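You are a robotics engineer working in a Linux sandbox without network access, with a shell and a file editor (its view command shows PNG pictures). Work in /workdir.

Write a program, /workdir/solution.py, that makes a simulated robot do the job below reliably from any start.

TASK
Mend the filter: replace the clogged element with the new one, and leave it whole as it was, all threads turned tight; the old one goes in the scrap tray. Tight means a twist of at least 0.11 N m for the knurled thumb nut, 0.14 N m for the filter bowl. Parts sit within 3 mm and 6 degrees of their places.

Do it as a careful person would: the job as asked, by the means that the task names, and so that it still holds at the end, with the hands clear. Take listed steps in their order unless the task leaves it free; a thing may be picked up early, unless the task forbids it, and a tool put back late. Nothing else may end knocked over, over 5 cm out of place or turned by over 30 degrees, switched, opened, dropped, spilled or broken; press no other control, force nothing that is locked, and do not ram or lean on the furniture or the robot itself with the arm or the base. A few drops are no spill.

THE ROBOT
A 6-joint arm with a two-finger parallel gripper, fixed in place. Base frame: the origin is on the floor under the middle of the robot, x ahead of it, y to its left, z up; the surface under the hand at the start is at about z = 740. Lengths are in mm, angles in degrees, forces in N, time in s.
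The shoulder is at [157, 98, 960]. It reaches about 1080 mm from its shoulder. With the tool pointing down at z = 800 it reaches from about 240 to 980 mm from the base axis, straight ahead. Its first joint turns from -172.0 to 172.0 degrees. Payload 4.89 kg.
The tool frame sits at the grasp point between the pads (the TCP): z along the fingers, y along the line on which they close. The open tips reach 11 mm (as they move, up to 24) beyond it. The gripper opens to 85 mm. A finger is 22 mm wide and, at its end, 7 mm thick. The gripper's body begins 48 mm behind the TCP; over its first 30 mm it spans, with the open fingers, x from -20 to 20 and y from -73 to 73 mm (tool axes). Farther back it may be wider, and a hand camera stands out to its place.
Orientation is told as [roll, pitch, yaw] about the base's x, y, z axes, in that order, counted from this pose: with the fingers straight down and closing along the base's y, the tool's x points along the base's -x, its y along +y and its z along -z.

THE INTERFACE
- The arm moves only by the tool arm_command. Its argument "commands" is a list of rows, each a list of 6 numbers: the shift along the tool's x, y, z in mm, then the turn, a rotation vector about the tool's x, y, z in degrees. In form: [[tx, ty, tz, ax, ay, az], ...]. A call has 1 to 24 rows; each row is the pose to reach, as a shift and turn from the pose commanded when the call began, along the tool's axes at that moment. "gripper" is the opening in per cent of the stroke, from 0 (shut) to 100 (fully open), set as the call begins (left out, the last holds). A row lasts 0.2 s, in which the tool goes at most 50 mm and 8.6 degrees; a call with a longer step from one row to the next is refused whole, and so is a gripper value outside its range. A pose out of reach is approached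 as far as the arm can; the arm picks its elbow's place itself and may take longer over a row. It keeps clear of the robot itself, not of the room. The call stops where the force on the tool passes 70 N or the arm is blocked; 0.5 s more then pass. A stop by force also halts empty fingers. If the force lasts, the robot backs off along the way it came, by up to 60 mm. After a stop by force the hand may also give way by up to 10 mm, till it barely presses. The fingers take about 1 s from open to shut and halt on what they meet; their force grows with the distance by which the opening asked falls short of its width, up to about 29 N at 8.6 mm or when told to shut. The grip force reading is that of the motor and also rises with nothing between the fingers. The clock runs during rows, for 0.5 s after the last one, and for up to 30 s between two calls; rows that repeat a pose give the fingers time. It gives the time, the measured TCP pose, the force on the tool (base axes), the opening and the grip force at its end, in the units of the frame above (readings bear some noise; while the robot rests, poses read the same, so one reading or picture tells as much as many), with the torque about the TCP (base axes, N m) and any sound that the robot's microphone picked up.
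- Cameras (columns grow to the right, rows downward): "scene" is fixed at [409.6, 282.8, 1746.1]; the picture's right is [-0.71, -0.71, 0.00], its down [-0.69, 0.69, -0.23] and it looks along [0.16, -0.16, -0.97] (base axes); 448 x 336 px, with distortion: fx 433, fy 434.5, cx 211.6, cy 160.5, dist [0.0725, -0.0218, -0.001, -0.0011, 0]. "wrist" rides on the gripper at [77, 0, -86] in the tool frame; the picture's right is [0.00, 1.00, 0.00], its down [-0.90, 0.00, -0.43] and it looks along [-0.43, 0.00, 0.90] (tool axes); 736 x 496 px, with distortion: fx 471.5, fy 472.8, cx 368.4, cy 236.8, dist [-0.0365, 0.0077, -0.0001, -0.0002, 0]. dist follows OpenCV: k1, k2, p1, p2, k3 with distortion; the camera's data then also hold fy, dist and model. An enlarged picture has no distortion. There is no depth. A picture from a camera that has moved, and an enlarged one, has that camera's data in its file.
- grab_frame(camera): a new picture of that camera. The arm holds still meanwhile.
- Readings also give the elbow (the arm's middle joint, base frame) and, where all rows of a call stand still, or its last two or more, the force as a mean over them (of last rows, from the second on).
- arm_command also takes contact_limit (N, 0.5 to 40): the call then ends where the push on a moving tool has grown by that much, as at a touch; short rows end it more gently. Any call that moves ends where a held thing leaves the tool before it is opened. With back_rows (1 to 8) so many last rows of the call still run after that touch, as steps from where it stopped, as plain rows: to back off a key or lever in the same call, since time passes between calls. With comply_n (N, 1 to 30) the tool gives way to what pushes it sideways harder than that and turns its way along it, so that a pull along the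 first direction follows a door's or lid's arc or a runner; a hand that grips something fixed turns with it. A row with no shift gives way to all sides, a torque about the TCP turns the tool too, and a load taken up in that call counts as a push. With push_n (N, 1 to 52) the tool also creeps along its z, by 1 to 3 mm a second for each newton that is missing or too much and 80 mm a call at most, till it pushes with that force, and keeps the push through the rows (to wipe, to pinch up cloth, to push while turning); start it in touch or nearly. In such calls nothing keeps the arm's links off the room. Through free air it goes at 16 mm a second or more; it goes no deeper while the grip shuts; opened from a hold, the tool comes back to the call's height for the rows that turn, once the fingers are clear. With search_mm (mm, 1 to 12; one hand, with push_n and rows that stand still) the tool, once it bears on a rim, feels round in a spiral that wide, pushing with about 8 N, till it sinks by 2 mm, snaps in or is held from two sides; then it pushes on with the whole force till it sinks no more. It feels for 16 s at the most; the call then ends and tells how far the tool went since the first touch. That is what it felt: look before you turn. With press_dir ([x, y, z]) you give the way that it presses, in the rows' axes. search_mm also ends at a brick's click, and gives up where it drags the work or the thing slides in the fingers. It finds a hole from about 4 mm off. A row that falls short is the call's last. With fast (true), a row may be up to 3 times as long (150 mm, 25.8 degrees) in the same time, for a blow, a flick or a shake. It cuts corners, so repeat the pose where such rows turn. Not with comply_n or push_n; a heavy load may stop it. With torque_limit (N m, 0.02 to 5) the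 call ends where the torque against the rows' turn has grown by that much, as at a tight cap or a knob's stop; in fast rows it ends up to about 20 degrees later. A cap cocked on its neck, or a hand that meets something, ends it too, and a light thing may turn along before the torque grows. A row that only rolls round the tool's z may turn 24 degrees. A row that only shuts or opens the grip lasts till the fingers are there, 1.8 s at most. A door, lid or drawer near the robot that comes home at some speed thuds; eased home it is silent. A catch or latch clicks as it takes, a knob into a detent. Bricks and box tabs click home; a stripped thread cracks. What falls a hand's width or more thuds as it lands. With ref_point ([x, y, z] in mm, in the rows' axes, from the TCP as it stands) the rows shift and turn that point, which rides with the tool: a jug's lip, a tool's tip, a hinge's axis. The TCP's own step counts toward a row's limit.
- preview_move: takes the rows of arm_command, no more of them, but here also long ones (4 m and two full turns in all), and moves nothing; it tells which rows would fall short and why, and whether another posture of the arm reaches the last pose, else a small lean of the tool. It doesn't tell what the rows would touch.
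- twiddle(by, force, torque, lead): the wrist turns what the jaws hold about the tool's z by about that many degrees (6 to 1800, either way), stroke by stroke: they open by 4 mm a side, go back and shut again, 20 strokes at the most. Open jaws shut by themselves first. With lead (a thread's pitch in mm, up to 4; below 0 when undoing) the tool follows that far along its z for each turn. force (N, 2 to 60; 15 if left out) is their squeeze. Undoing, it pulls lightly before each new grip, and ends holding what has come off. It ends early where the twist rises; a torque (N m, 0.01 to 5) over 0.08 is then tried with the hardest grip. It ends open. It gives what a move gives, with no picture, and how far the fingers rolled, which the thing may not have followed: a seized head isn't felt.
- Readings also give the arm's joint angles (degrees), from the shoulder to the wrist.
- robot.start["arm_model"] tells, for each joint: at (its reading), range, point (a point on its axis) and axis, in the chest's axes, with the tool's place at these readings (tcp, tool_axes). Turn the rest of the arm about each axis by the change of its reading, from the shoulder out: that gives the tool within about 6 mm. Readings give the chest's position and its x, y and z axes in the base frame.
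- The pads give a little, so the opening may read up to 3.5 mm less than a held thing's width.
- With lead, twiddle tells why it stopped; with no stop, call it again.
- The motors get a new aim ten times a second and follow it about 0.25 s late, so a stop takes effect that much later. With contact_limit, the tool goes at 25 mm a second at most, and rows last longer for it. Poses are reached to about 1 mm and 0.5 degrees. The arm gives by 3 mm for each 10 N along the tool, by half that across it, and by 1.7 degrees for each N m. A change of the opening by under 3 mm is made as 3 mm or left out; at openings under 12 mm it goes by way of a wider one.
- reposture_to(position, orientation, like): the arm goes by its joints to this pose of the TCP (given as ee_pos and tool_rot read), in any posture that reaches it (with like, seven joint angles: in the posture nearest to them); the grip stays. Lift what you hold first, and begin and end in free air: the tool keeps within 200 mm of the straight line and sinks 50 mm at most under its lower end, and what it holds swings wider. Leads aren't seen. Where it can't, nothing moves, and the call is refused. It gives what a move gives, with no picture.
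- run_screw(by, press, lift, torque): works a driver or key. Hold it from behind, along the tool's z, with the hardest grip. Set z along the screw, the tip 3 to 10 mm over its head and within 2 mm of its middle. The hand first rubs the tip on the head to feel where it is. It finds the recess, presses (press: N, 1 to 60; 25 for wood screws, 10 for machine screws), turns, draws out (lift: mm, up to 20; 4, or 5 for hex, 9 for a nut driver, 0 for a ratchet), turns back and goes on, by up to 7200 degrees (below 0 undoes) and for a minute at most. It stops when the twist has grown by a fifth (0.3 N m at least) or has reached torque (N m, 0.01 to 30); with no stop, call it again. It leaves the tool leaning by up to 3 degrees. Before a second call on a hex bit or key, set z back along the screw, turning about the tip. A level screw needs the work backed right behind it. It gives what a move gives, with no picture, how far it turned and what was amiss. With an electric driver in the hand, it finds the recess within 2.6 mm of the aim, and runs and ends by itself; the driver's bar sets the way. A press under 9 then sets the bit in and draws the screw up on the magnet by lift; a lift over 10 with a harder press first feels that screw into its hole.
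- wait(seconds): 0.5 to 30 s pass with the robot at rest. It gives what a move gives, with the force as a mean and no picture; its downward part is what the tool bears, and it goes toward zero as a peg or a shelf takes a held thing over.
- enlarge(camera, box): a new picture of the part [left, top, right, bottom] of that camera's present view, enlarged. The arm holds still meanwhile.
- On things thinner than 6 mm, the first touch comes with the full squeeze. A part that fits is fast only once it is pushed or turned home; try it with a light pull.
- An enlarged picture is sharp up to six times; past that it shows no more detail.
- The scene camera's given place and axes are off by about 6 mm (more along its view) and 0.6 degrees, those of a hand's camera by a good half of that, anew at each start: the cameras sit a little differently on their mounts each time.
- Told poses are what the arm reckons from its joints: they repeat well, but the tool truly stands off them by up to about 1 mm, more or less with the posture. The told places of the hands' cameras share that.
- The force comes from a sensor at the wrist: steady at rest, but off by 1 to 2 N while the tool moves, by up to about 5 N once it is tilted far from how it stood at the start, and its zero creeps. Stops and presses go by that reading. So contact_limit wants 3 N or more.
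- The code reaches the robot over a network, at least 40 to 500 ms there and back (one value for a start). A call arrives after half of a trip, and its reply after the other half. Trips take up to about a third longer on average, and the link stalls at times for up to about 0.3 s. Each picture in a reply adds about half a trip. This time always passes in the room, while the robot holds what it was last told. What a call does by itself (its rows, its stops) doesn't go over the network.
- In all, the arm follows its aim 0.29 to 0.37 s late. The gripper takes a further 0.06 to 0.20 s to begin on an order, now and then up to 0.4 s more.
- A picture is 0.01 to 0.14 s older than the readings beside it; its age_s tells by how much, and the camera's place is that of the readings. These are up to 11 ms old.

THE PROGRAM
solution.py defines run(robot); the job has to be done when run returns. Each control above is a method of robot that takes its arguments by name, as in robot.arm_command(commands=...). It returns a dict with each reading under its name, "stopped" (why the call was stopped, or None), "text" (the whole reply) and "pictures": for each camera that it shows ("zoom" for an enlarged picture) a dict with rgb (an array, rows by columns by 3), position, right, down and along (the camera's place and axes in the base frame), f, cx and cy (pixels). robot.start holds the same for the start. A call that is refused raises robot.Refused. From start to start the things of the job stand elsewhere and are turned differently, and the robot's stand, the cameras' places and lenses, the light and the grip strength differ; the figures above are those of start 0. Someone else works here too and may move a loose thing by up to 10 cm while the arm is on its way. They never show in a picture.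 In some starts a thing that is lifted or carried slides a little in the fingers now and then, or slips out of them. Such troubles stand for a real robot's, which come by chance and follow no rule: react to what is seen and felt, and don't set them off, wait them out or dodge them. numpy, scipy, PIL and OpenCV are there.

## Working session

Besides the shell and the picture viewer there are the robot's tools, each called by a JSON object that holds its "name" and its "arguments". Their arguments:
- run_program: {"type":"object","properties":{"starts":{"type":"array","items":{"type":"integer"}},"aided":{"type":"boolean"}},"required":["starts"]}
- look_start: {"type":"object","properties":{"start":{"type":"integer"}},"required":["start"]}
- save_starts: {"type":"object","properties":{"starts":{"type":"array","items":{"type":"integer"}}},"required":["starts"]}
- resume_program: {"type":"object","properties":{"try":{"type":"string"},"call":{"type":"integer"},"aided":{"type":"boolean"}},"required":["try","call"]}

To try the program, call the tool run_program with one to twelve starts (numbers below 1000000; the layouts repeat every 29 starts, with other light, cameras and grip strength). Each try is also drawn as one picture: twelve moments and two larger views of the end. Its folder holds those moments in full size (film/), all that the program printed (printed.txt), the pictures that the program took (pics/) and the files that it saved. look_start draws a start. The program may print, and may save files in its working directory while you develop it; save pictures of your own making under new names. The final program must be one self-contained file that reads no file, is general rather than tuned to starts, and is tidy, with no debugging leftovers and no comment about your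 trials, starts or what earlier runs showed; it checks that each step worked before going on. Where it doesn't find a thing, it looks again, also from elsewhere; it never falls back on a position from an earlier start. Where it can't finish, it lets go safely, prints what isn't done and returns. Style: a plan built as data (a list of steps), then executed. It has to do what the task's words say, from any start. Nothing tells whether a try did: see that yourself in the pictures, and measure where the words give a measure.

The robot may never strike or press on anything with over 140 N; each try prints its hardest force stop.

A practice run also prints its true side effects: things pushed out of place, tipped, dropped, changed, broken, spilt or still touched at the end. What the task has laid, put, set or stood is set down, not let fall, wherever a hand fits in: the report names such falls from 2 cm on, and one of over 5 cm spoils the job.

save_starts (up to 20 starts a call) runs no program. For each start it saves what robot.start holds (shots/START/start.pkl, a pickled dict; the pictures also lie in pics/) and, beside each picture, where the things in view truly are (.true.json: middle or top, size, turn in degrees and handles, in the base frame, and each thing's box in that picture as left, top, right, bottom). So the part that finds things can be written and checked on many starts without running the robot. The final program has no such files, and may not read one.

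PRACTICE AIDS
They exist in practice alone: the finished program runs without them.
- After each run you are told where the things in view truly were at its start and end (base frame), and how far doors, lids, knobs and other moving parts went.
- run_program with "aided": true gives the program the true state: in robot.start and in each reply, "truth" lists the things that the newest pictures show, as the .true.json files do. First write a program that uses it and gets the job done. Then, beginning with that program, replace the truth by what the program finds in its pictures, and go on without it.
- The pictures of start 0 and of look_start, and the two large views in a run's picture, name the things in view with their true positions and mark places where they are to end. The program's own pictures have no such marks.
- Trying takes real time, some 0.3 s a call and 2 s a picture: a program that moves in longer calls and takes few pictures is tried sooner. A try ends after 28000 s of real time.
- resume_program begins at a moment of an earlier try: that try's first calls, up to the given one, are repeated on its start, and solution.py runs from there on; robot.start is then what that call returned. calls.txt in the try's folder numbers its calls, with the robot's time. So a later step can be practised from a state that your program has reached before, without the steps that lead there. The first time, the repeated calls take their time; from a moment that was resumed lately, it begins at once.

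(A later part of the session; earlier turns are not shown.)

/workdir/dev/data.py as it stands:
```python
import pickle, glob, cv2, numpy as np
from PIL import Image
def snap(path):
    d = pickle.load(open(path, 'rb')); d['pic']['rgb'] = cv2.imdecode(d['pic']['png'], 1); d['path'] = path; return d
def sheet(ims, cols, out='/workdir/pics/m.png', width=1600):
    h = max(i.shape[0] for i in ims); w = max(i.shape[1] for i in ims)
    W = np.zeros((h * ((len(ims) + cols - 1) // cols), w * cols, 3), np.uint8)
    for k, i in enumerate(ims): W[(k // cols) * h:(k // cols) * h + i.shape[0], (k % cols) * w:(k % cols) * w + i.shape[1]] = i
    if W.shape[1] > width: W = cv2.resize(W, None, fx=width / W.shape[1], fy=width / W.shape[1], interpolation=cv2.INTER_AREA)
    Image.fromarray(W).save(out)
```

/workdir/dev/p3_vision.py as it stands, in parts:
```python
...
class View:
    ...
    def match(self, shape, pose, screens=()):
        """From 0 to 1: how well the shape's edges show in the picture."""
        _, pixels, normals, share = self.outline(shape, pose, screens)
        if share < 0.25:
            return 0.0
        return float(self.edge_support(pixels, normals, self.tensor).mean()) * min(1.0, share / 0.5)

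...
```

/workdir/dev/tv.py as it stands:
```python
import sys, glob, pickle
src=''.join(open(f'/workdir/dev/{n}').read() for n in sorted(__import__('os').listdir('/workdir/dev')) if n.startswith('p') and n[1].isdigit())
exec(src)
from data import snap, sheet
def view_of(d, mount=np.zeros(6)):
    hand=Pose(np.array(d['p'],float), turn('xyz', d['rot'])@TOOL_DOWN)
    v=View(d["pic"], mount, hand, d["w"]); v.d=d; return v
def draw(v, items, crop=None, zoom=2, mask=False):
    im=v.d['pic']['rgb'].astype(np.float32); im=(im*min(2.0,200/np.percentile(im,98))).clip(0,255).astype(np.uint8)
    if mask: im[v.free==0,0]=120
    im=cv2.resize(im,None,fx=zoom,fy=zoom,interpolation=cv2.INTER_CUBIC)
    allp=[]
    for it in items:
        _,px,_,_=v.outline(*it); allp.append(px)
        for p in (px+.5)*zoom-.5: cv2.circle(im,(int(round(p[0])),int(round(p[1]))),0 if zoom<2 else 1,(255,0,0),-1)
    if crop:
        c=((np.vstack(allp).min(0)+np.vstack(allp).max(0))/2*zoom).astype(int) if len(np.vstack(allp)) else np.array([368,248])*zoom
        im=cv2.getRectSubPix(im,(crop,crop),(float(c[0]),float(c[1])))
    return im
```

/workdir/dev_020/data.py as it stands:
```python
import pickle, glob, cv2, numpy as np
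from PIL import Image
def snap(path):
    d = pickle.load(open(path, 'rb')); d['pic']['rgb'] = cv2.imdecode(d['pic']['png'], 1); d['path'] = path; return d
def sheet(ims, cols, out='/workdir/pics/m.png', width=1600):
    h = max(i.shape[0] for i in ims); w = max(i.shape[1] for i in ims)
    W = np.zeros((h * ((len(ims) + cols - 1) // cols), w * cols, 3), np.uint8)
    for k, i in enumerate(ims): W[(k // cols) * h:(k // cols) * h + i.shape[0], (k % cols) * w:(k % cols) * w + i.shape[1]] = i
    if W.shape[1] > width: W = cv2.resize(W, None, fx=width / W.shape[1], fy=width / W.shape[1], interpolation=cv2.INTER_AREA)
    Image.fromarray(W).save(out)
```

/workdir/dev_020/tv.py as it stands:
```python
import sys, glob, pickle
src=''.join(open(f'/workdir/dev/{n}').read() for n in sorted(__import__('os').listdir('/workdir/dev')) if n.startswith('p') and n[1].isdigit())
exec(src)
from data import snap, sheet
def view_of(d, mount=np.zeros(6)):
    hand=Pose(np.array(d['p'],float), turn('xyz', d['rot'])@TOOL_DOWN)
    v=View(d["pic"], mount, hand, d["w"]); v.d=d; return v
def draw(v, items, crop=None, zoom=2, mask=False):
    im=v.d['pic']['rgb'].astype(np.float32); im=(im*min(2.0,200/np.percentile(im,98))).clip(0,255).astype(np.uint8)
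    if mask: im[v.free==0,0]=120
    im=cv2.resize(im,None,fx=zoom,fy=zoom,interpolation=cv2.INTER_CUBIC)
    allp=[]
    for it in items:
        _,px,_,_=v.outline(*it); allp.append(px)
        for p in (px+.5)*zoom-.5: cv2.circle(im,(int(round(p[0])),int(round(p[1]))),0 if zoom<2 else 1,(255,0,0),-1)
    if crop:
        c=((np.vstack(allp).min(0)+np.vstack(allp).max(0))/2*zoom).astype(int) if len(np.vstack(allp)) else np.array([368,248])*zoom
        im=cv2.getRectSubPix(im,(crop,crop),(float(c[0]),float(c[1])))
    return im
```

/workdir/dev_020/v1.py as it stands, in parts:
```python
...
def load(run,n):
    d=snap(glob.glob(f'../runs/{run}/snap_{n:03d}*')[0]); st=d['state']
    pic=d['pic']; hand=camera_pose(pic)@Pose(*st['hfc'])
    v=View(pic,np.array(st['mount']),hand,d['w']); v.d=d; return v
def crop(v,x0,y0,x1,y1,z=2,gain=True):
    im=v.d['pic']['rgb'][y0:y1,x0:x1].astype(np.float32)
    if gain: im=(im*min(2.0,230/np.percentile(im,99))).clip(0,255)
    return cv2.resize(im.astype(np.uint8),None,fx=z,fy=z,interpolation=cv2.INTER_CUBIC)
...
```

{"name": "run_program", "arguments": {"starts": [26,27,28,0,1,3,5,6,7,13,15,19], "aided": true}}

```text
start 26: the program ran to its end; ended at 766 s after 343 calls; force stops 0; side effects: none; picture: runs/024_start26/film.png
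truly, at the start (base frame, mm): filter head middle [668.0, 283.0, 796.0], turned -63.0 degrees; new element middle [761.0, 517.0, 773.0], turned -156.0 degrees; filter bowl middle [668.0, 283.0, 833.0], turned -63.0 degrees; bowl guard middle [668.0, 283.0, 828.0], turned -63.0 degrees; scrap tray top [746.0, 112.0, 744.0], turned -61.0 degrees
truly, at the end (base frame, mm): filter head middle [668.0, 283.0, 796.0], turned -63.0 degrees; new element middle [663.0, 531.0, 771.0], turned -156.0 degrees; baffle disc middle [668.0, 283.0, 840.0], turned -63.0 degrees; knurled thumb nut middle [772.0, 147.0, 755.0], turned 12.0 degrees; filter bowl middle [738.0, 502.0, 801.0], turned 153.0 degrees; bowl guard middle [689.0, 596.0, 796.0], turned -63.0 degrees; clogged element middle [668.0, 283.0, 815.0], turned -63.0 degrees; scrap tray top [745.0, 113.0, 744.0], turned -61.0 degrees; scrap tray middle [745.0, 113.0, 752.0], turned -61.0 degrees
DROP filter bowl park-bowl 81 0.13
unscrew the bowl: it slipped out of the fingers
DROP thumb nut park-nut 177 0.75
unscrew the thumb nut: it slipped out of the fingers
unscrew the thumb nut: the thumb nut is no longer where it was
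unscrew the thumb nut: the thumb nut is no longer where it was
unscrew the thumb nut: the hand met something on its way to the thumb nut
unscrew the thumb nut: the thumb nut is no longer where it was
unscrew the thumb nut: the hand met something on its way to the thumb nut
unscrew the thumb nut: the thumb nut is nowhere to be seen
Not done: unscrew the thumb nut; lift off the baffle; put the clogged element in the scrap tray; fit the new element; fit the baffle; screw the thumb nut tight; screw the bowl tight; push the guard home; take the hand away

start 27: the program ran to its end; ended at 475 s after 211 calls; force stops 0; side effects: none; picture: runs/024_start27/film.png
truly, at the start (base frame, mm): filter head middle [723.0, 251.0, 796.0], turned -131.0 degrees; new element middle [749.0, 506.0, 773.0], turned -16.0 degrees; filter bowl middle [723.0, 251.0, 833.0], turned -131.0 degrees; bowl guard middle [723.0, 251.0, 828.0], turned -131.0 degrees; clogged element middle [723.0, 251.0, 815.0], turned -131.0 degrees; scrap tray top [690.0, 95.0, 744.0], turned -90.0 degrees
truly, at the end (base frame, mm): filter head middle [723.0, 251.0, 796.0], turned -131.0 degrees; new element middle [709.0, 418.0, 771.0], turned -16.0 degrees; baffle disc middle [723.0, 251.0, 839.0], turned -131.0 degrees; knurled thumb nut middle [723.0, 251.0, 851.0], turned -131.0 degrees; filter bowl middle [897.0, 318.0, 764.0], turned -10.0 degrees; clogged element middle [723.0, 251.0, 815.0], turned -131.0 degrees; scrap tray top [690.0, 95.0, 744.0], turned -90.0 degrees; scrap tray middle [690.0, 95.0, 752.0], turned -90.0 degrees
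DROP filter bowl park-bowl 79 0.42
unscrew the bowl: it slipped out of the fingers
unscrew the bowl: the filter bowl is no longer where it was
unscrew the bowl: the filter bowl is nowhere to be seen
unscrew the bowl: the filter bowl is no longer where it was
unscrew the bowl: the filter bowl is nowhere to be seen
unscrew the bowl: the filter bowl is no longer where it was
unscrew the bowl: the filter bowl is nowhere to be seen
Not done: unscrew the bowl; unscrew the thumb nut; lift off the baffle; put the clogged element in the scrap tray; fit the new element; fit the baffle; screw the thumb nut tight; screw the bowl tight; push the guard home; take the hand away

start 28: the program ran to its end; ended at 988 s after 553 calls; force stops 0; side effects: none; picture: runs/024_start28/film.png
truly, at the start (base frame, mm): filter head middle [750.0, 185.0, 796.0], turned -112.0 degrees; new element middle [784.0, 389.0, 773.0], turned 151.0 degrees; filter bowl middle [750.0, 185.0, 833.0], turned -112.0 degrees; bowl guard middle [750.0, 185.0, 828.0], turned -112.0 degrees; scrap tray top [758.0, 11.0, 744.0], turned -110.0 degrees; scrap tray middle [758.0, 11.0, 752.0], turned -110.0 degrees
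truly, at the end (base frame, mm): filter head middle [750.0, 185.0, 796.0], turned -112.0 degrees; new element middle [751.0, 185.0, 815.0], turned -179.0 degrees; baffle disc middle [751.0, 185.0, 839.0], turned -171.0 degrees; knurled thumb nut middle [750.0, 185.0, 851.0], turned 90.0 degrees; filter bowl middle [778.0, 281.0, 771.0], turned 173.0 degrees; bowl guard middle [761.0, 542.0, 794.0], turned -112.0 degrees; clogged element middle [757.0, 11.0, 763.0], turned -112.0 degrees; scrap tray top [758.0, 11.0, 744.0], turned -110.0 degrees; scrap tray middle [758.0, 11.0, 752.0], turned -110.0 degrees
DROP filter bowl park-bowl 79 0.38
unscrew the bowl: it slipped out of the fingers
DROP thumb nut park-nut 148 0.4
unscrew the thumb nut: it slipped out of the fingers
DROP baffle put_on-baffle 249 0.43
fit the baffle: it slipped out of the fingers
fit the baffle: the baffle is no longer where it was
fit the baffle: the fingers did not close squarely on the baffle
DROP filter bowl put_on-bowl 357 0.82
screw the bowl tight: it slipped out of the fingers
screw the bowl tight: the filter bowl is nowhere to be seen
screw the bowl tight: the filter bowl is nowhere to be seen
screw the bowl tight: the filter bowl is nowhere to be seen
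screw the bowl tight: the filter bowl is nowhere to be seen
screw the bowl tight: the filter bowl is nowhere to be seen
screw the bowl tight: the filter bowl is nowhere to be seen
Not done: screw the bowl tight; push the guard home; take the hand away

start 0: the program ran to its end; ended at 483 s after 253 calls; force stops 0; side effects: none; picture: runs/024_start0/film.png
truly, at the start (base frame, mm): filter head middle [686.0, 140.0, 796.0], turned -121.0 degrees; new element middle [534.0, 428.0, 773.0], turned -107.0 degrees; filter bowl middle [686.0, 140.0, 833.0], turned -121.0 degrees; bowl guard middle [686.0, 140.0, 828.0], turned -121.0 degrees; scrap tray top [549.0, -48.0, 744.0], turned -78.0 degrees; scrap tray middle [549.0, -48.0, 752.0], turned -78.0 degrees
truly, at the end (base frame, mm): filter head middle [686.0, 140.0, 796.0], turned -121.0 degrees; new element middle [554.0, 356.0, 771.0], turned -108.0 degrees; baffle disc middle [686.0, 140.0, 839.0], turned -121.0 degrees; knurled thumb nut middle [686.0, 140.0, 851.0], turned -121.0 degrees; filter bowl middle [662.0, 259.0, 765.0], turned 102.0 degrees; bowl guard middle [626.0, 494.0, 794.0], turned -121.0 degrees; clogged element middle [686.0, 140.0, 815.0], turned -121.0 degrees; scrap tray top [549.0, -48.0, 744.0], turned -78.0 degrees; scrap tray middle [549.0, -48.0, 752.0], turned -78.0 degrees
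DROP filter bowl park-bowl 77 0.38
unscrew the bowl: it slipped out of the fingers
unscrew the bowl: the filter bowl is nowhere to be seen
unscrew the bowl: the filter bowl is nowhere to be seen
unscrew the bowl: the filter bowl is nowhere to be seen
unscrew the bowl: the filter bowl is nowhere to be seen
unscrew the bowl: the filter bowl is nowhere to be seen
unscrew the bowl: the filter bowl is nowhere to be seen
Not done: unscrew the bowl; unscrew the thumb nut; lift off the baffle; put the clogged element in the scrap tray; fit the new element; fit the baffle; screw the thumb nut tight; screw the bowl tight; push the guard home; take the hand away

start 1: the program ran to its end; ended at 852 s after 465 calls; force stops 0; side effects: filter guard on the floor; picture: runs/024_start1/film.png
truly, at the start (base frame, mm): filter head middle [707.0, 168.0, 796.0], turned -80.0 degrees; new element middle [733.0, 416.0, 773.0], turned 15.0 degrees; filter bowl middle [707.0, 168.0, 833.0], turned -80.0 degrees; bowl guard middle [707.0, 168.0, 828.0], turned -80.0 degrees; scrap tray top [710.0, -13.0, 744.0], turned -128.0 degrees
truly, at the end (base frame, mm): filter head middle [707.0, 168.0, 796.0], turned -80.0 degrees; new element middle [721.0, 363.0, 771.0], turned 15.0 degrees; baffle disc middle [707.0, 168.0, 839.0], turned -80.0 degrees; knurled thumb nut middle [707.0, 168.0, 851.0], turned -80.0 degrees; filter bowl middle [707.0, 168.0, 833.0], turned -80.0 degrees; bowl guard middle [523.0, 686.0, 28.0], turned -29.0 degrees; clogged element middle [707.0, 168.0, 815.0], turned -80.0 degrees; scrap tray top [710.0, -13.0, 744.0], turned -128.0 degrees; scrap tray middle [710.0, -13.0, 752.0], turned -128.0 degrees
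DROP bowl guard park-guard 44 0.26
pull off the guard: it slipped out of the fingers
pull off the guard: the bowl guard cannot be kept in sight
pull off the guard: the bowl guard cannot be kept in sight
pull off the guard: the bowl guard cannot be kept in sight
pull off the guard: the bowl guard cannot be kept in sight
pull off the guard: the bowl guard cannot be kept in sight
pull off the guard: the bowl guard cannot be kept in sight
Not done: pull off the guard; unscrew the bowl; unscrew the thumb nut; lift off the baffle; put the clogged element in the scrap tray; fit the new element; fit the baffle; screw the thumb nut tight; screw the bowl tight; push the guard home; take the hand away

start 3: the program ran to its end; ended at 894 s after 462 calls; force stops 0; side effects: none; picture: runs/024_start3/film.png
truly, at the start (base frame, mm): filter head middle [880.0, 155.0, 796.0], turned -72.0 degrees; new element middle [869.0, 302.0, 754.0], turned 17.0 degrees; filter bowl middle [880.0, 155.0, 833.0], turned -72.0 degrees; bowl guard middle [880.0, 155.0, 828.0], turned -72.0 degrees; scrap tray top [744.0, -21.0, 744.0], turned -91.0 degrees; scrap tray middle [744.0, -21.0, 752.0], turned -91.0 degrees
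truly, at the end (base frame, mm): filter head middle [880.0, 155.0, 796.0], turned -72.0 degrees; new element middle [880.0, 154.0, 815.0], turned -144.0 degrees; filter bowl middle [880.0, 155.0, 833.0], turned 97.0 degrees; bowl guard middle [880.0, 155.0, 828.0], turned -67.0 degrees; clogged element middle [742.0, -21.0, 763.0], turned -71.0 degrees; scrap tray top [744.0, -21.0, 744.0], turned -91.0 degrees; scrap tray middle [744.0, -21.0, 752.0], turned -91.0 degrees
pull off the guard: it slipped out of the fingers
DROP filter bowl park-bowl 90 0.15
unscrew the bowl: it slipped out of the fingers
DROP thumb nut park-nut 166 0.25
unscrew the thumb nut: it slipped out of the fingers
fit the new element: it slipped out of the fingers
fit the baffle: the fingers did not close squarely on the baffle
DROP thumb nut put_on-nut 331 0.29
screw the thumb nut tight: it slipped out of the fingers
screw the bowl tight: it slipped out of the fingers
The filter is mended.

start 5: the program ran to its end; ended at 298 s after 152 calls; force stops 0; side effects: none; picture: runs/024_start5/film.png
truly, at the start (base frame, mm): filter head middle [668.0, 212.0, 796.0], turned -82.0 degrees; new element middle [597.0, 441.0, 773.0], turned -169.0 degrees; filter bowl middle [668.0, 212.0, 833.0], turned -82.0 degrees; bowl guard middle [668.0, 212.0, 828.0], turned -82.0 degrees; scrap tray top [601.0, 51.0, 744.0], turned -105.0 degrees; filter service board middle [636.0, 547.0, 747.0], turned -89.0 degrees; scrap tray middle [601.0, 51.0, 752.0], turned -105.0 degrees
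truly, at the end (base frame, mm): filter head middle [668.0, 212.0, 796.0], turned -82.0 degrees; new element middle [592.0, 450.0, 773.0], turned -159.0 degrees; baffle disc middle [668.0, 212.0, 839.0], turned -82.0 degrees; knurled thumb nut middle [668.0, 212.0, 851.0], turned -82.0 degrees; filter bowl middle [635.0, 454.0, 778.0], turned -2.0 degrees; bowl guard middle [676.0, 618.0, 794.0], turned -82.0 degrees; clogged element middle [668.0, 212.0, 815.0], turned -82.0 degrees; scrap tray top [601.0, 51.0, 744.0], turned -105.0 degrees; scrap tray middle [601.0, 51.0, 752.0], turned -105.0 degrees
DROP filter bowl park-bowl 56 0.59
unscrew the bowl: it slipped out of the fingers
unscrew the bowl: the hand met something on its way to the filter bowl
unscrew the bowl: the hand met something on its way to the filter bowl
unscrew the bowl: the hand met something on its way to the filter bowl
unscrew the bowl: the hand met something on its way to the filter bowl
unscrew the bowl: the hand met something on its way to the filter bowl
unscrew the bowl: the hand met something on its way to the filter bowl
Not done: unscrew the bowl; unscrew the thumb nut; lift off the baffle; put the clogged element in the scrap tray; fit the new element; fit the baffle; screw the thumb nut tight; screw the bowl tight; push the guard home; take the hand away

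start 6: the program ran to its end; ended at 906 s after 467 calls; force stops 0; side effects: none; picture: runs/024_start6/film.png
truly, at the start (base frame, mm): filter head middle [746.0, 55.0, 796.0], turned -34.0 degrees; new element middle [690.0, 359.0, 773.0], turned 17.0 degrees; filter bowl middle [746.0, 55.0, 833.0], turned -34.0 degrees; bowl guard middle [746.0, 55.0, 828.0], turned -34.0 degrees; clogged element middle [746.0, 55.0, 815.0], turned -34.0 degrees; scrap tray top [710.0, -106.0, 744.0], turned -95.0 degrees; scrap tray middle [710.0, -106.0, 752.0], turned -95.0 degrees; filter service board middle [740.0, 342.0, 747.0], turned -90.0 degrees
truly, at the end (base frame, mm): filter head middle [746.0, 54.0, 796.0], turned -34.0 degrees; new element middle [745.0, 54.0, 815.0], turned 77.0 degrees; baffle disc middle [746.0, 54.0, 839.0], turned -37.0 degrees; knurled thumb nut middle [746.0, 54.0, 851.0], turned 40.0 degrees; filter bowl middle [700.0, 384.0, 778.0], turned 7.0 degrees; bowl guard middle [780.0, 412.0, 794.0], turned -34.0 degrees; clogged element middle [709.0, -106.0, 763.0], turned -34.0 degrees; scrap tray top [710.0, -106.0, 744.0], turned -95.0 degrees; scrap tray middle [710.0, -106.0, 752.0], turned -95.0 degrees
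fit the baffle: it slipped out of the fingers
DROP filter bowl put_on-bowl 291 0.06
screw the bowl tight: it slipped out of the fingers
screw the bowl tight: the filter bowl is nowhere to be seen
screw the bowl tight: the filter bowl is nowhere to be seen
screw the bowl tight: the filter bowl is nowhere to be seen
screw the bowl tight: the filter bowl is nowhere to be seen
screw the bowl tight: the filter bowl is nowhere to be seen
screw the bowl tight: the filter bowl is nowhere to be seen
Not done: screw the bowl tight; push the guard home; take the hand away

start 7: the program ran to its end; ended at 565 s after 267 calls; force stops 0; side effects: none; picture: runs/024_start7/film.png
truly, at the start (base frame, mm): filter head middle [704.0, 112.0, 796.0], turned -118.0 degrees; new element middle [614.0, 310.0, 773.0], turned 46.0 degrees; filter bowl middle [704.0, 112.0, 833.0], turned -118.0 degrees; bowl guard middle [704.0, 112.0, 828.0], turned -118.0 degrees; scrap tray top [678.0, -65.0, 744.0], turned -84.0 degrees; scrap tray middle [678.0, -65.0, 752.0], turned -84.0 degrees
truly, at the end (base frame, mm): filter head middle [704.0, 112.0, 796.0], turned -118.0 degrees; new element middle [810.0, 133.0, 754.0], turned 122.0 degrees; baffle disc middle [704.0, -216.0, 745.0], turned -115.0 degrees; knurled thumb nut middle [696.0, 298.0, 758.0], turned 173.0 degrees; filter bowl middle [599.0, 341.0, 801.0], turned -37.0 degrees; bowl guard middle [655.0, 426.0, 794.0], turned -115.0 degrees; clogged element middle [677.0, -64.0, 763.0], turned -118.0 degrees; scrap tray top [678.0, -65.0, 744.0], turned -84.0 degrees; scrap tray middle [678.0, -65.0, 752.0], turned -84.0 degrees; air filter leaflet middle [929.0, 128.0, 873.0], turned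 -98.0 degrees
truly, parts that move: white mailer left front ear turns from 90 (shut) to 0 (open) degrees: -0 at the start, -0 to -0 on the way, -0 at the end; white mailer front wall turns from 90 (shut) to 0 (open) degrees: 0 at the start, 0 to 0 on the way, 0 at the end; white mailer right front ear turns from 90 (shut) to 0 (open) degrees: -0 at the start, -0 to -0 on the way, -0 at the end
DROP new element put_on-new 191 0.79
fit the new element: it slipped out of the fingers
fit the new element: the hand met something on its way to the new element
fit the new element: the hand met something on its way to the new element
fit the new element: the hand met something on its way to the new element
fit the new element: the hand met something on its way to the new element
fit the new element: the hand met something on its way to the new element
fit the new element: the hand met something on its way to the new element
Not done: fit the new element; fit the baffle; screw the thumb nut tight; screw the bowl tight; push the guard home; take the hand away

start 13: the program ran to its end; ended at 824 s after 433 calls; force stops 0; side effects: filter guard on the floor; picture: runs/024_start13/film.png
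truly, at the start (base frame, mm): filter head middle [760.0, 70.0, 796.0], turned -156.0 degrees; new element middle [769.0, 242.0, 754.0], turned 59.0 degrees; filter bowl middle [760.0, 70.0, 833.0], turned -156.0 degrees; bowl guard middle [760.0, 70.0, 828.0], turned -156.0 degrees; clogged element middle [760.0, 70.0, 815.0], turned -156.0 degrees; scrap tray top [667.0, -82.0, 744.0], turned -101.0 degrees; scrap tray middle [667.0, -82.0, 752.0], turned -101.0 degrees
truly, at the end (base frame, mm): filter head middle [760.0, 70.0, 796.0], turned -156.0 degrees; new element middle [611.0, 321.0, 773.0], turned 2.0 degrees; baffle disc middle [760.0, 70.0, 839.0], turned -156.0 degrees; knurled thumb nut middle [760.0, 70.0, 851.0], turned -156.0 degrees; filter bowl middle [760.0, 70.0, 833.0], turned -156.0 degrees; clogged element middle [760.0, 70.0, 815.0], turned -156.0 degrees; scrap tray top [667.0, -82.0, 744.0], turned -101.0 degrees; scrap tray middle [667.0, -82.0, 752.0], turned -101.0 degrees
DROP new element make_ready-new 25 0.76
stand the new element ready: it slipped out of the fingers
DROP bowl guard park-guard 39 0.47
pull off the guard: it slipped out of the fingers
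pull off the guard: the bowl guard cannot be kept in sight
pull off the guard: the bowl guard cannot be kept in sight
pull off the guard: the bowl guard cannot be kept in sight
pull off the guard: the bowl guard cannot be kept in sight
pull off the guard: the bowl guard is nowhere to be seen
pull off the guard: the bowl guard cannot be kept in sight
Not done: pull off the guard; unscrew the bowl; unscrew the thumb nut; lift off the baffle; put the clogged element in the scrap tray; fit the new element; fit the baffle; screw the thumb nut tight; screw the bowl tight; push the guard home; take the hand away

start 15: the program ran to its end; ended at 793 s after 391 calls; force stops 0; side effects: none; picture: runs/024_start15/film.png
truly, at the start (base frame, mm): filter head middle [698.0, 205.0, 796.0], turned -145.0 degrees; new element middle [737.0, 415.0, 759.0], turned 25.0 degrees; filter bowl middle [698.0, 205.0, 833.0], turned -145.0 degrees; bowl guard middle [698.0, 205.0, 828.0], turned -145.0 degrees; clogged element middle [698.0, 205.0, 815.0], turned -145.0 degrees; scrap tray top [640.0, 45.0, 744.0], turned -90.0 degrees; scrap tray middle [640.0, 45.0, 752.0], turned -90.0 degrees
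truly, at the end (base frame, mm): filter head middle [698.0, 206.0, 796.0], turned -145.0 degrees; new element middle [697.0, 206.0, 815.0], turned 25.0 degrees; filter bowl middle [698.0, 206.0, 833.0], turned -115.0 degrees; bowl guard middle [698.0, 206.0, 828.0], turned -104.0 degrees; clogged element middle [640.0, 48.0, 763.0], turned -145.0 degrees; scrap tray top [640.0, 45.0, 744.0], turned -90.0 degrees; scrap tray middle [640.0, 45.0, 752.0], turned -90.0 degrees
DROP filter bowl park-bowl 56 0.2
unscrew the bowl: it slipped out of the fingers
DROP thumb nut park-nut 127 0.87
unscrew the thumb nut: it slipped out of the fingers
DROP baffle put_on-baffle 222 0.55
fit the baffle: it slipped out of the fingers
DROP bowl guard put_on-guard 359 0.05
push the guard home: it slipped out of the fingers
The filter is mended.

start 19: the program ran to its end; ended at 950 s after 523 calls; force stops 0; side effects: filter bowl on the floor; picture: runs/024_start19/film.png
truly, at the start (base frame, mm): filter head middle [829.0, 191.0, 796.0], turned -114.0 degrees; new element middle [787.0, 349.0, 773.0], turned -112.0 degrees; bowl guard middle [829.0, 191.0, 828.0], turned -114.0 degrees; scrap tray top [773.0, 21.0, 744.0], turned -66.0 degrees
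truly, at the end (base frame, mm): filter head middle [829.0, 191.0, 796.0], turned -114.0 degrees; new element middle [829.0, 191.0, 815.0], turned -61.0 degrees; baffle disc middle [828.0, 191.0, 839.0], turned -155.0 degrees; knurled thumb nut middle [829.0, 191.0, 851.0], turned -129.0 degrees; bowl guard middle [765.0, 514.0, 794.0], turned -114.0 degrees; clogged element middle [768.0, 28.0, 763.0], turned -114.0 degrees; scrap tray top [767.0, 31.0, 744.0], turned -68.0 degrees; scrap tray middle [767.0, 31.0, 752.0], turned -68.0 degrees
unscrew the thumb nut: it slipped out of the fingers
DROP baffle park-baffle 165 0.74
lift off the baffle: it slipped out of the fingers
DROP baffle put_on-baffle 241 0.55
fit the baffle: it slipped out of the fingers
screw the thumb nut tight: it slipped out of the fingers
DROP filter bowl put_on-bowl 344 0.42
screw the bowl tight: it slipped out of the fingers
screw the bowl tight: the filter bowl is nowhere to be seen
screw the bowl tight: the filter bowl is nowhere to be seen
screw the bowl tight: the filter bowl is nowhere to be seen
screw the bowl tight: the filter bowl is nowhere to be seen
screw the bowl tight: the filter bowl is nowhere to be seen
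screw the bowl tight: the filter bowl is nowhere to be seen
Not done: screw the bowl tight; push the guard home; take the hand away
```

```bash
cd /workdir; cat dev/v1.py; ls runs/024_start0 | head -20; ls runs/024_start0/film runs/024_start0/pics | head -30
```

```text
from tv import *
import sys
TH={t.name:t for t in (HEAD,BOARD,TRAY,GUARD,BOWL,NUT,BAFFLE,OLD,NEW)}
def load(run,n):
    d=snap(glob.glob(f'../runs/{run}/snap_{n:03d}*')[0]); st=d['state']
    pic=d['pic']; hand=camera_pose(pic)@Pose(*st['hfc'])
    v=View(pic,np.array(st['mount']),hand,d['w']); v.d=d; return v
def crop(v,x0,y0,x1,y1,z=2,gain=True):
    im=v.d['pic']['rgb'][y0:y1,x0:x1].astype(np.float32)
    if gain: im=(im*min(2.0,230/np.percentile(im,99))).clip(0,255)
    return cv2.resize(im.astype(np.uint8),None,fx=z,fy=z,interpolation=cv2.INTER_CUBIC)
if __name__=='__main__':
    run=sys.argv[1]
    sheet([crop(load(run,int(n)),188,100,548,496,2) for n in sys.argv[2:]],3,width=2000)
calls.txt
film
film.png
log.txt
pics
printed.txt
snap_003_survey-_survey.pkl
snap_005_survey-_survey.pkl
snap_007_measure_filter-_line_up.pkl
snap_009_measure_filter-_measure_filter.pkl
snap_012_measure_filter-_measure_filter.pkl
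snap_014_measure_filter-_measure_filter.pkl
snap_016_make_ready-new_line_up.pkl
snap_018_make_ready-new_approach.pkl
snap_025_make_ready-new_line_up.pkl
snap_027_make_ready-new_leave.pkl
snap_034_make_ready-new_line_up.pkl
snap_037_park-guard_line_up.pkl
snap_044_park-guard_line_up.pkl
snap_046_park-guard_leave.pkl
runs/024_start0/film:
00_0s.png
01_29s.png
02_55s.png
03_75s.png
04_98s.png
05_130s.png
06_165s.png
07_209s.png
08_262s.png
09_314s.png
10_391s.png
11_483s.png

runs/024_start0/pics:
000_scene.json
000_scene.png
000_wrist.json
000_wrist.png
003_wrist.json
003_wrist.png
006_wrist.json
006_wrist.png
008_wrist.json
008_wrist.png
011_wrist.json
011_wrist.png
015_wrist.json
015_wrist.png
017_wrist.json
```

```bash
cd /workdir; for r in 26 27 28 0 5 6 7 19 1 13; do echo "#### $r"; grep -A14 "#### DROP" runs/024_start$r/log.txt | grep "DROP\|TRUE\|sight" | tail -5 | cut -c1-120; done
```

```text
#### 26
   < sight filter bowl False None None
  #### DROP thumb nut 0.75
        TRUE knurled thumb nut 771 147 755 yaw 12 tilt 90
        TRUE scrap tray 745 112 752 yaw -61 tilt 0
   < sight thumb nut True [772.0 146.1 740.0 tilt 0 yaw -0] 0.55
#### 27
  #### DROP filter bowl 0.42
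        TRUE filter bowl 897 318 764 yaw -10 tilt 90
   < sight filter bowl False None None
#### 28
   < sight clogged element True [757.1 11.2 743.5 tilt 0 yaw -112] 0.94
  #### DROP filter bowl 0.82
        TRUE filter bowl 778 281 771 yaw 173 tilt 104
   < sight filter head True [750.1 184.7 740.0 tilt 0 yaw -112] 0.80
   < sight clogged element True [757.6 10.5 743.3 tilt 0 yaw -112] 0.94
#### 0
  #### DROP filter bowl 0.38
        TRUE filter bowl 662 259 765 yaw 102 tilt 90
   < sight filter bowl False None None
#### 5
  #### DROP filter bowl 0.59
        TRUE new element 592 450 773 yaw -159 tilt 0
        TRUE filter bowl 637 454 779 yaw -2 tilt 90
   < sight filter bowl True [633.9 407.2 778.5 tilt 90 yaw 87] 0.62
#### 6
  #### DROP filter bowl 0.06
        TRUE filter bowl 700 384 778 yaw 7 tilt 90
   < sight filter bowl False None None
#### 7
  #### DROP new element 0.79
        TRUE new element 778 188 754 yaw 121 tilt 90
        TRUE new element 810 133 754 yaw 122 tilt 90
   < sight filter head True [703.5 113.4 740.0 tilt 0 yaw -118] 0.81
   < sight thumb nut True [696.0 301.3 749.8 tilt 0 yaw -148] 0.91
#### 19
  #### DROP filter bowl 0.42
        TRUE filter bowl 181 326 25 yaw -9 tilt 90
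        TRUE filter bowl -162 381 25 yaw -9 tilt 90
        TRUE filter bowl -574 448 25 yaw -9 tilt 90
         TRUE filter bowl -800 484 25 yaw 171 tilt 90
#### 1
  #### DROP bowl guard 0.26
        TRUE bowl guard 676 273 775 yaw 0 tilt 83
        TRUE bowl guard 342 790 34 yaw -19 tilt 82
        TRUE bowl guard 506 695 28 yaw -29 tilt 90
         TRUE bowl guard 523 686 28 yaw -29 tilt 90
#### 13
  #### DROP bowl guard 0.47
        TRUE bowl guard 804 477 776 yaw 151 tilt 78
        TRUE bowl guard 603 674 768 yaw -44 tilt 90
        TRUE bowl guard 777 298 43 yaw -172 tilt 180
         TRUE bowl guard 777 298 42 yaw -172 tilt 180
```

```bash
cd /workdir; cat > dev/slips.py <<'E'
import glob,re,sys
for f in sorted(sum((glob.glob(f'/workdir/runs/{r}_*/log.txt') for r in sys.argv[1:]),[])):
    L=open(f).read().split('\n')
    for i,l in enumerate(L):
        if re.match(r'\s*> recover it slipped',l):
            forced=any('#### DROP' in x for x in L[max(0,i-16):i])
            name=l.split('fingers ')[1]
            key={'thumb nut':'knurled','baffle':'baffle'}.get(name,name)
            calls=[j for j in range(i) if re.match(r'\s*\d+ t\d+',L[j])]
            tr=[x.strip() for x in L[calls[-1]-3:i+8] if 'TRUE' in x and key in x]
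            print(f.split('/')[-2],'FORCED' if forced else 'natural',name,'|',' '.join(L[calls[-2]].split()[:5]),'->',' '.join(L[calls[-1]].split()[1:5]),re.findall(r'stopped in row \d+',L[calls[-1]]),'|',tr[-1].split(key)[-1] if tr else None)
E
python dev/slips.py 020 021 022 023 024 | sort -k2,3 | cut -c1-200; grep -h -c SLID runs/02[234]*/log.txt | tr '\n' ' '
```

```text
024_start15 FORCED baffle | 223 t429 698.3 205.9 919.4 -> t430 698.3 205.9 919.4 [] |  disc 655 341 745 yaw -108 tilt 0
024_start19 FORCED baffle | 166 t318 778.6 386.4 919.2 -> t319 778.7 386.3 919.2 [] |  disc 793 337 759 yaw -110 tilt 0
024_start19 FORCED baffle | 242 t432 828.8 190.9 919.0 -> t434 828.8 190.9 919.0 [] |  disc 770 300 745 yaw 165 tilt 180
024_start28 FORCED baffle | 250 t434 755.2 219.1 919.4 -> t435 755.2 219.2 919.4 [] |  disc 778 342 754 yaw 138 tilt 31
024_start1 FORCED bowl guard | 45 t85 723.7 410.6 957.1 -> t87 723.5 410.8 957.1 [] |  523 686 28 yaw -29 tilt 90
024_start13 FORCED bowl guard | 40 t81 766.0 372.3 956.7 -> t83 766.0 372.3 956.6 [] |  777 298 42 yaw -172 tilt 180
024_start15 FORCED bowl guard | 360 t729 694.0 409.9 961.3 -> t731 694.0 410.1 961.4 [] |  693 492 796 yaw -140 tilt 0
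024_start0 FORCED filter bowl | 78 t147 572.5 377.2 958.9 -> t149 572.5 377.2 958.9 [] |  662 259 765 yaw 102 tilt 90
024_start15 FORCED filter bowl | 57 t118 644.1 425.1 958.2 -> t120 644.1 425.0 958.3 [] |  612 342 765 yaw 58 tilt 90
024_start19 FORCED filter bowl | 345 t628 810.4 223.8 959.1 -> t630 810.4 223.7 959.1 [] |  -800 484 25 yaw 171 tilt 90
024_start26 FORCED filter bowl | 82 t186 707.3 414.1 958.8 -> t188 707.3 414.0 958.9 [] |  811 423 765 yaw -33 tilt 90
024_start27 FORCED filter bowl | 80 t175 776.1 387.9 959.7 -> t177 776.1 387.8 959.6 [] |  897 318 764 yaw -10 tilt 90
024_start28 FORCED filter bowl | 358 t636 750.1 185.1 958.8 -> t637 750.1 185.1 958.8 [] |  778 281 771 yaw 173 tilt 104
024_start28 FORCED filter bowl | 80 t141 717.7 405.8 959.2 -> t143 717.7 405.7 959.3 [] |  733 297 787 yaw 56 tilt 0
024_start3 FORCED filter bowl | 91 t173 789.4 332.5 959.0 -> t175 789.4 332.4 958.9 [] |  715 202 765 yaw -127 tilt 90
024_start5 FORCED filter bowl | 57 t116 595.2 550.7 959.4 -> t118 595.3 550.6 959.4 [] |  637 454 779 yaw -2 tilt 90
024_start6 FORCED filter bowl | 292 t579 722.5 197.8 958.9 -> t581 722.2 197.5 958.7 [] |  700 384 778 yaw 7 tilt 90
024_start13 FORCED new element | 26 t51 647.4 331.3 931.0 -> t53 647.2 331.5 930.9 [] |  611 321 773 yaw 2 tilt 0
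024_start7 FORCED new element | 192 t405 704.2 114.5 931.4 -> t407 704.2 114.6 931.4 [] |  810 133 754 yaw 122 tilt 90
024_start15 FORCED thumb nut | 128 t272 694.7 486.3 919.6 -> t274 694.7 486.2 919.7 [] |  thumb nut 694 454 760 yaw 139 tilt 0
024_start26 FORCED thumb nut | 178 t423 713.0 50.2 920.1 -> t425 713.0 50.3 920.1 [] |  thumb nut 771 147 755 yaw 12 tilt 90
024_start28 FORCED thumb nut | 149 t279 797.6 385.4 920.3 -> t280 797.6 385.5 920.3 [] |  thumb nut 811 290 746 yaw -76 tilt 180
024_start3 FORCED thumb nut | 167 t335 828.4 319.8 919.2 -> t336 828.5 319.7 919.3 [] |  thumb nut 855 232 746 yaw 71 tilt 180
024_start3 FORCED thumb nut | 332 t603 861.8 213.7 919.9 -> t604 861.8 213.8 919.9 [] |  thumb nut 855 297 746 yaw -160 tilt 180
022_start21 natural baffle | 209 t432 760.5 447.1 919.2 -> t434 738.6 382.6 919.2 ['stopped in row 4'] |  disc 753 422 759 yaw -153 tilt 0
024_start6 natural baffle | 208 t395 778.6 342.2 797.0 -> t396 778.7 341.7 918.9 ['stopped in row 4'] |  disc 780 341 757 yaw -87 tilt 0
020_start13 natural bowl guard | 424 t870 776.1 410.8 960.1 -> t873 759.3 70.3 960.3 ['stopped in row 9'] |  852 377 768 yaw -59 tilt 90
020_start13 natural bowl guard | 493 t1000 708.0 370.5 956.3 -> t1001 733.4 383.5 957.7 ['stopped in row 4'] |  648 119 768 yaw 87 tilt 90
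022_start1 natural bowl guard | 314 t684 728.6 518.9 960.2 -> t686 711.5 251.1 960.5 ['stopped in row 7'] |  719 343 796 yaw -87 tilt 0
022_start17 natural bowl guard | 326 t680 720.4 430.4 960.6 -> t683 664.1 177.9 962.0 ['stopped in row 7'] |  604 239 768 yaw -87 tilt 90
023_start18 natural bowl guard | 318 t616 644.6 454.7 835.8 -> t618 644.3 454.8 961.2 ['stopped in row 4'] |  645 455 794 yaw -117 tilt 0
024_start3 natural bowl guard | 43 t77 880.2 155.0 869.6 -> t79 880.2 154.9 924.4 ['stopped in row 6'] |  880 155 829 yaw -66 tilt 0
023_start23 natural filter bowl | 75 t154 694.1 282.0 958.8 -> t160 702.7 431.5 958.8 ['stopped in row 22'] |  704 418 801 yaw -10 tilt 0
024_start3 natural filter bowl | 395 t750 727.9 452.9 958.4 -> t752 783.8 342.3 958.3 ['stopped in row 9'] |  770 371 801 yaw -71 tilt 0
020_start13 natural new element | 122 t199 652.6 331.9 949.5 -> t200 654.7 333.1 949.0 ['stopped in row 1'] |  642 332 771 yaw 172 tilt 180
023_start22 natural new element | 189 t353 683.4 529.0 930.5 -> t354 692.9 374.0 930.9 ['stopped in row 5'] |  686 421 754 yaw 178 tilt 90
024_start3 natural new element | 243 t460 729.8 382.9 930.9 -> t462 812.3 255.9 930.7 ['stopped in row 4'] |  807 239 754 yaw -96 tilt 90
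021_start3 natural thumb nut | 234 t441 809.7 382.6 919.0 -> t444 844.9 267.3 919.6 ['stopped in row 12'] |  thumb nut 835 288 746 yaw -89 tilt 0
022_start14 natural thumb nut | 236 t484 649.1 364.2 920.0 -> t487 620.3 320.6 920.1 ['stopped in row 7'] |  thumb nut 629 334 760 yaw -153 tilt 0
024_start19 natural thumb nut | 126 t243 828.6 191.5 889.1 -> t247 829.4 191.0 908.6 ['stopped in row 14'] |  thumb nut 829 191 857 yaw -41 tilt 0
024_start19 natural thumb nut | 277 t480 827.2 -131.4 919.8 -> t482 828.1 -62.2 920.2 ['stopped in row 5'] |  thumb nut 807 -70 746 yaw 57 tilt 0
1 0 1 1 1 5 1 2 0 0 0 0 0 0 0 1 0 0 4 2 0 0 0 0 1 2 4 4 6 3 1 4 12 1 3 5 
```

```bash
cd /workdir/dev; cat tv.py; for r in 0 6 28 27 5; do echo $r; ls ../runs/024_start$r | grep find | head -12 | tr '\n' ' '; done
```

```text
import sys, glob, pickle
src=''.join(open(f'/workdir/dev/{n}').read() for n in sorted(__import__('os').listdir('/workdir/dev')) if n.startswith('p') and n[1].isdigit())
exec(src)
from data import snap, sheet
def view_of(d, mount=np.zeros(6)):
    hand=Pose(np.array(d['p'],float), turn('xyz', d['rot'])@TOOL_DOWN)
    v=View(d["pic"], mount, hand, d["w"]); v.d=d; return v
def draw(v, items, crop=None, zoom=2, mask=False):
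    im=v.d['pic']['rgb'].astype(np.float32); im=(im*min(2.0,200/np.percentile(im,98))).clip(0,255).astype(np.uint8)
    if mask: im[v.free==0,0]=120
    im=cv2.resize(im,None,fx=zoom,fy=zoom,interpolation=cv2.INTER_CUBIC)
    allp=[]
    for it in items:
        _,px,_,_=v.outline(*it); allp.append(px)
        for p in (px+.5)*zoom-.5: cv2.circle(im,(int(round(p[0])),int(round(p[1]))),0 if zoom<2 else 1,(255,0,0),-1)
    if crop:
        c=((np.vstack(allp).min(0)+np.vstack(allp).max(0))/2*zoom).astype(int) if len(np.vstack(allp)) else np.array([368,248])*zoom
        im=cv2.getRectSubPix(im,(crop,crop),(float(c[0]),float(c[1])))
    return im
0
snap_082_park-bowl_find.pkl snap_085_park-bowl_find.pkl snap_087_park-bowl_find.pkl snap_090_park-bowl_find.pkl snap_092_park-bowl_find.pkl snap_094_park-bowl_find.pkl snap_096_park-bowl_find.pkl snap_098_park-bowl_find.pkl snap_101_park-bowl_find.pkl snap_103_park-bowl_find.pkl snap_106_park-bowl_find.pkl snap_111_park-bowl_find.pkl 6
snap_213_put_on-baffle_find.pkl snap_296_put_on-bowl_find.pkl snap_299_put_on-bowl_find.pkl snap_301_put_on-bowl_find.pkl snap_304_put_on-bowl_find.pkl snap_306_put_on-bowl_find.pkl snap_308_put_on-bowl_find.pkl snap_310_put_on-bowl_find.pkl snap_312_put_on-bowl_find.pkl snap_315_put_on-bowl_find.pkl snap_317_put_on-bowl_find.pkl snap_320_put_on-bowl_find.pkl 28
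snap_084_park-bowl_find.pkl snap_154_park-nut_find.pkl snap_258_put_on-baffle_find.pkl snap_266_put_on-baffle_find.pkl snap_278_put_on-baffle_find.pkl snap_364_put_on-bowl_find.pkl snap_367_put_on-bowl_find.pkl snap_372_put_on-bowl_find.pkl snap_375_put_on-bowl_find.pkl snap_377_put_on-bowl_find.pkl snap_380_put_on-bowl_find.pkl snap_382_put_on-bowl_find.pkl 27
snap_084_park-bowl_find.pkl snap_087_park-bowl_find.pkl snap_097_park-bowl_find.pkl snap_100_park-bowl_find.pkl snap_102_park-bowl_find.pkl snap_105_park-bowl_find.pkl snap_107_park-bowl_find.pkl snap_109_park-bowl_find.pkl snap_111_park-bowl_find.pkl snap_113_park-bowl_find.pkl snap_116_park-bowl_find.pkl snap_118_park-bowl_find.pkl 5
snap_061_park-bowl_find.pkl snap_073_park-bowl_find.pkl snap_076_park-bowl_find.pkl snap_088_park-bowl_find.pkl snap_093_park-bowl_find.pkl snap_096_park-bowl_find.pkl snap_098_park-bowl_find.pkl snap_110_park-bowl_find.pkl snap_113_park-bowl_find.pkl snap_125_park-bowl_find.pkl snap_128_park-bowl_find.pkl snap_140_park-bowl_find.pkl 
```

```bash
cd /workdir/dev; cat > t15.py <<'E'
from v1 import *
def full(run,n,z=1): 
    v=load(run,n); return crop(v,0,0,736,496,z)
if __name__=='__main__':
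    sheet([full('024_start'+a.split(':')[0],int(a.split(':')[1])) if a.count(':')==1 else full(a.split(':')[0]+'_start'+a.split(':')[1],int(a.split(':')[2])) for a in sys.argv[1:]],3,width=2200)
E
python t15.py 0:82 0:85 6:296 28:367 27:87 5:61
```

```text
(no output)
```

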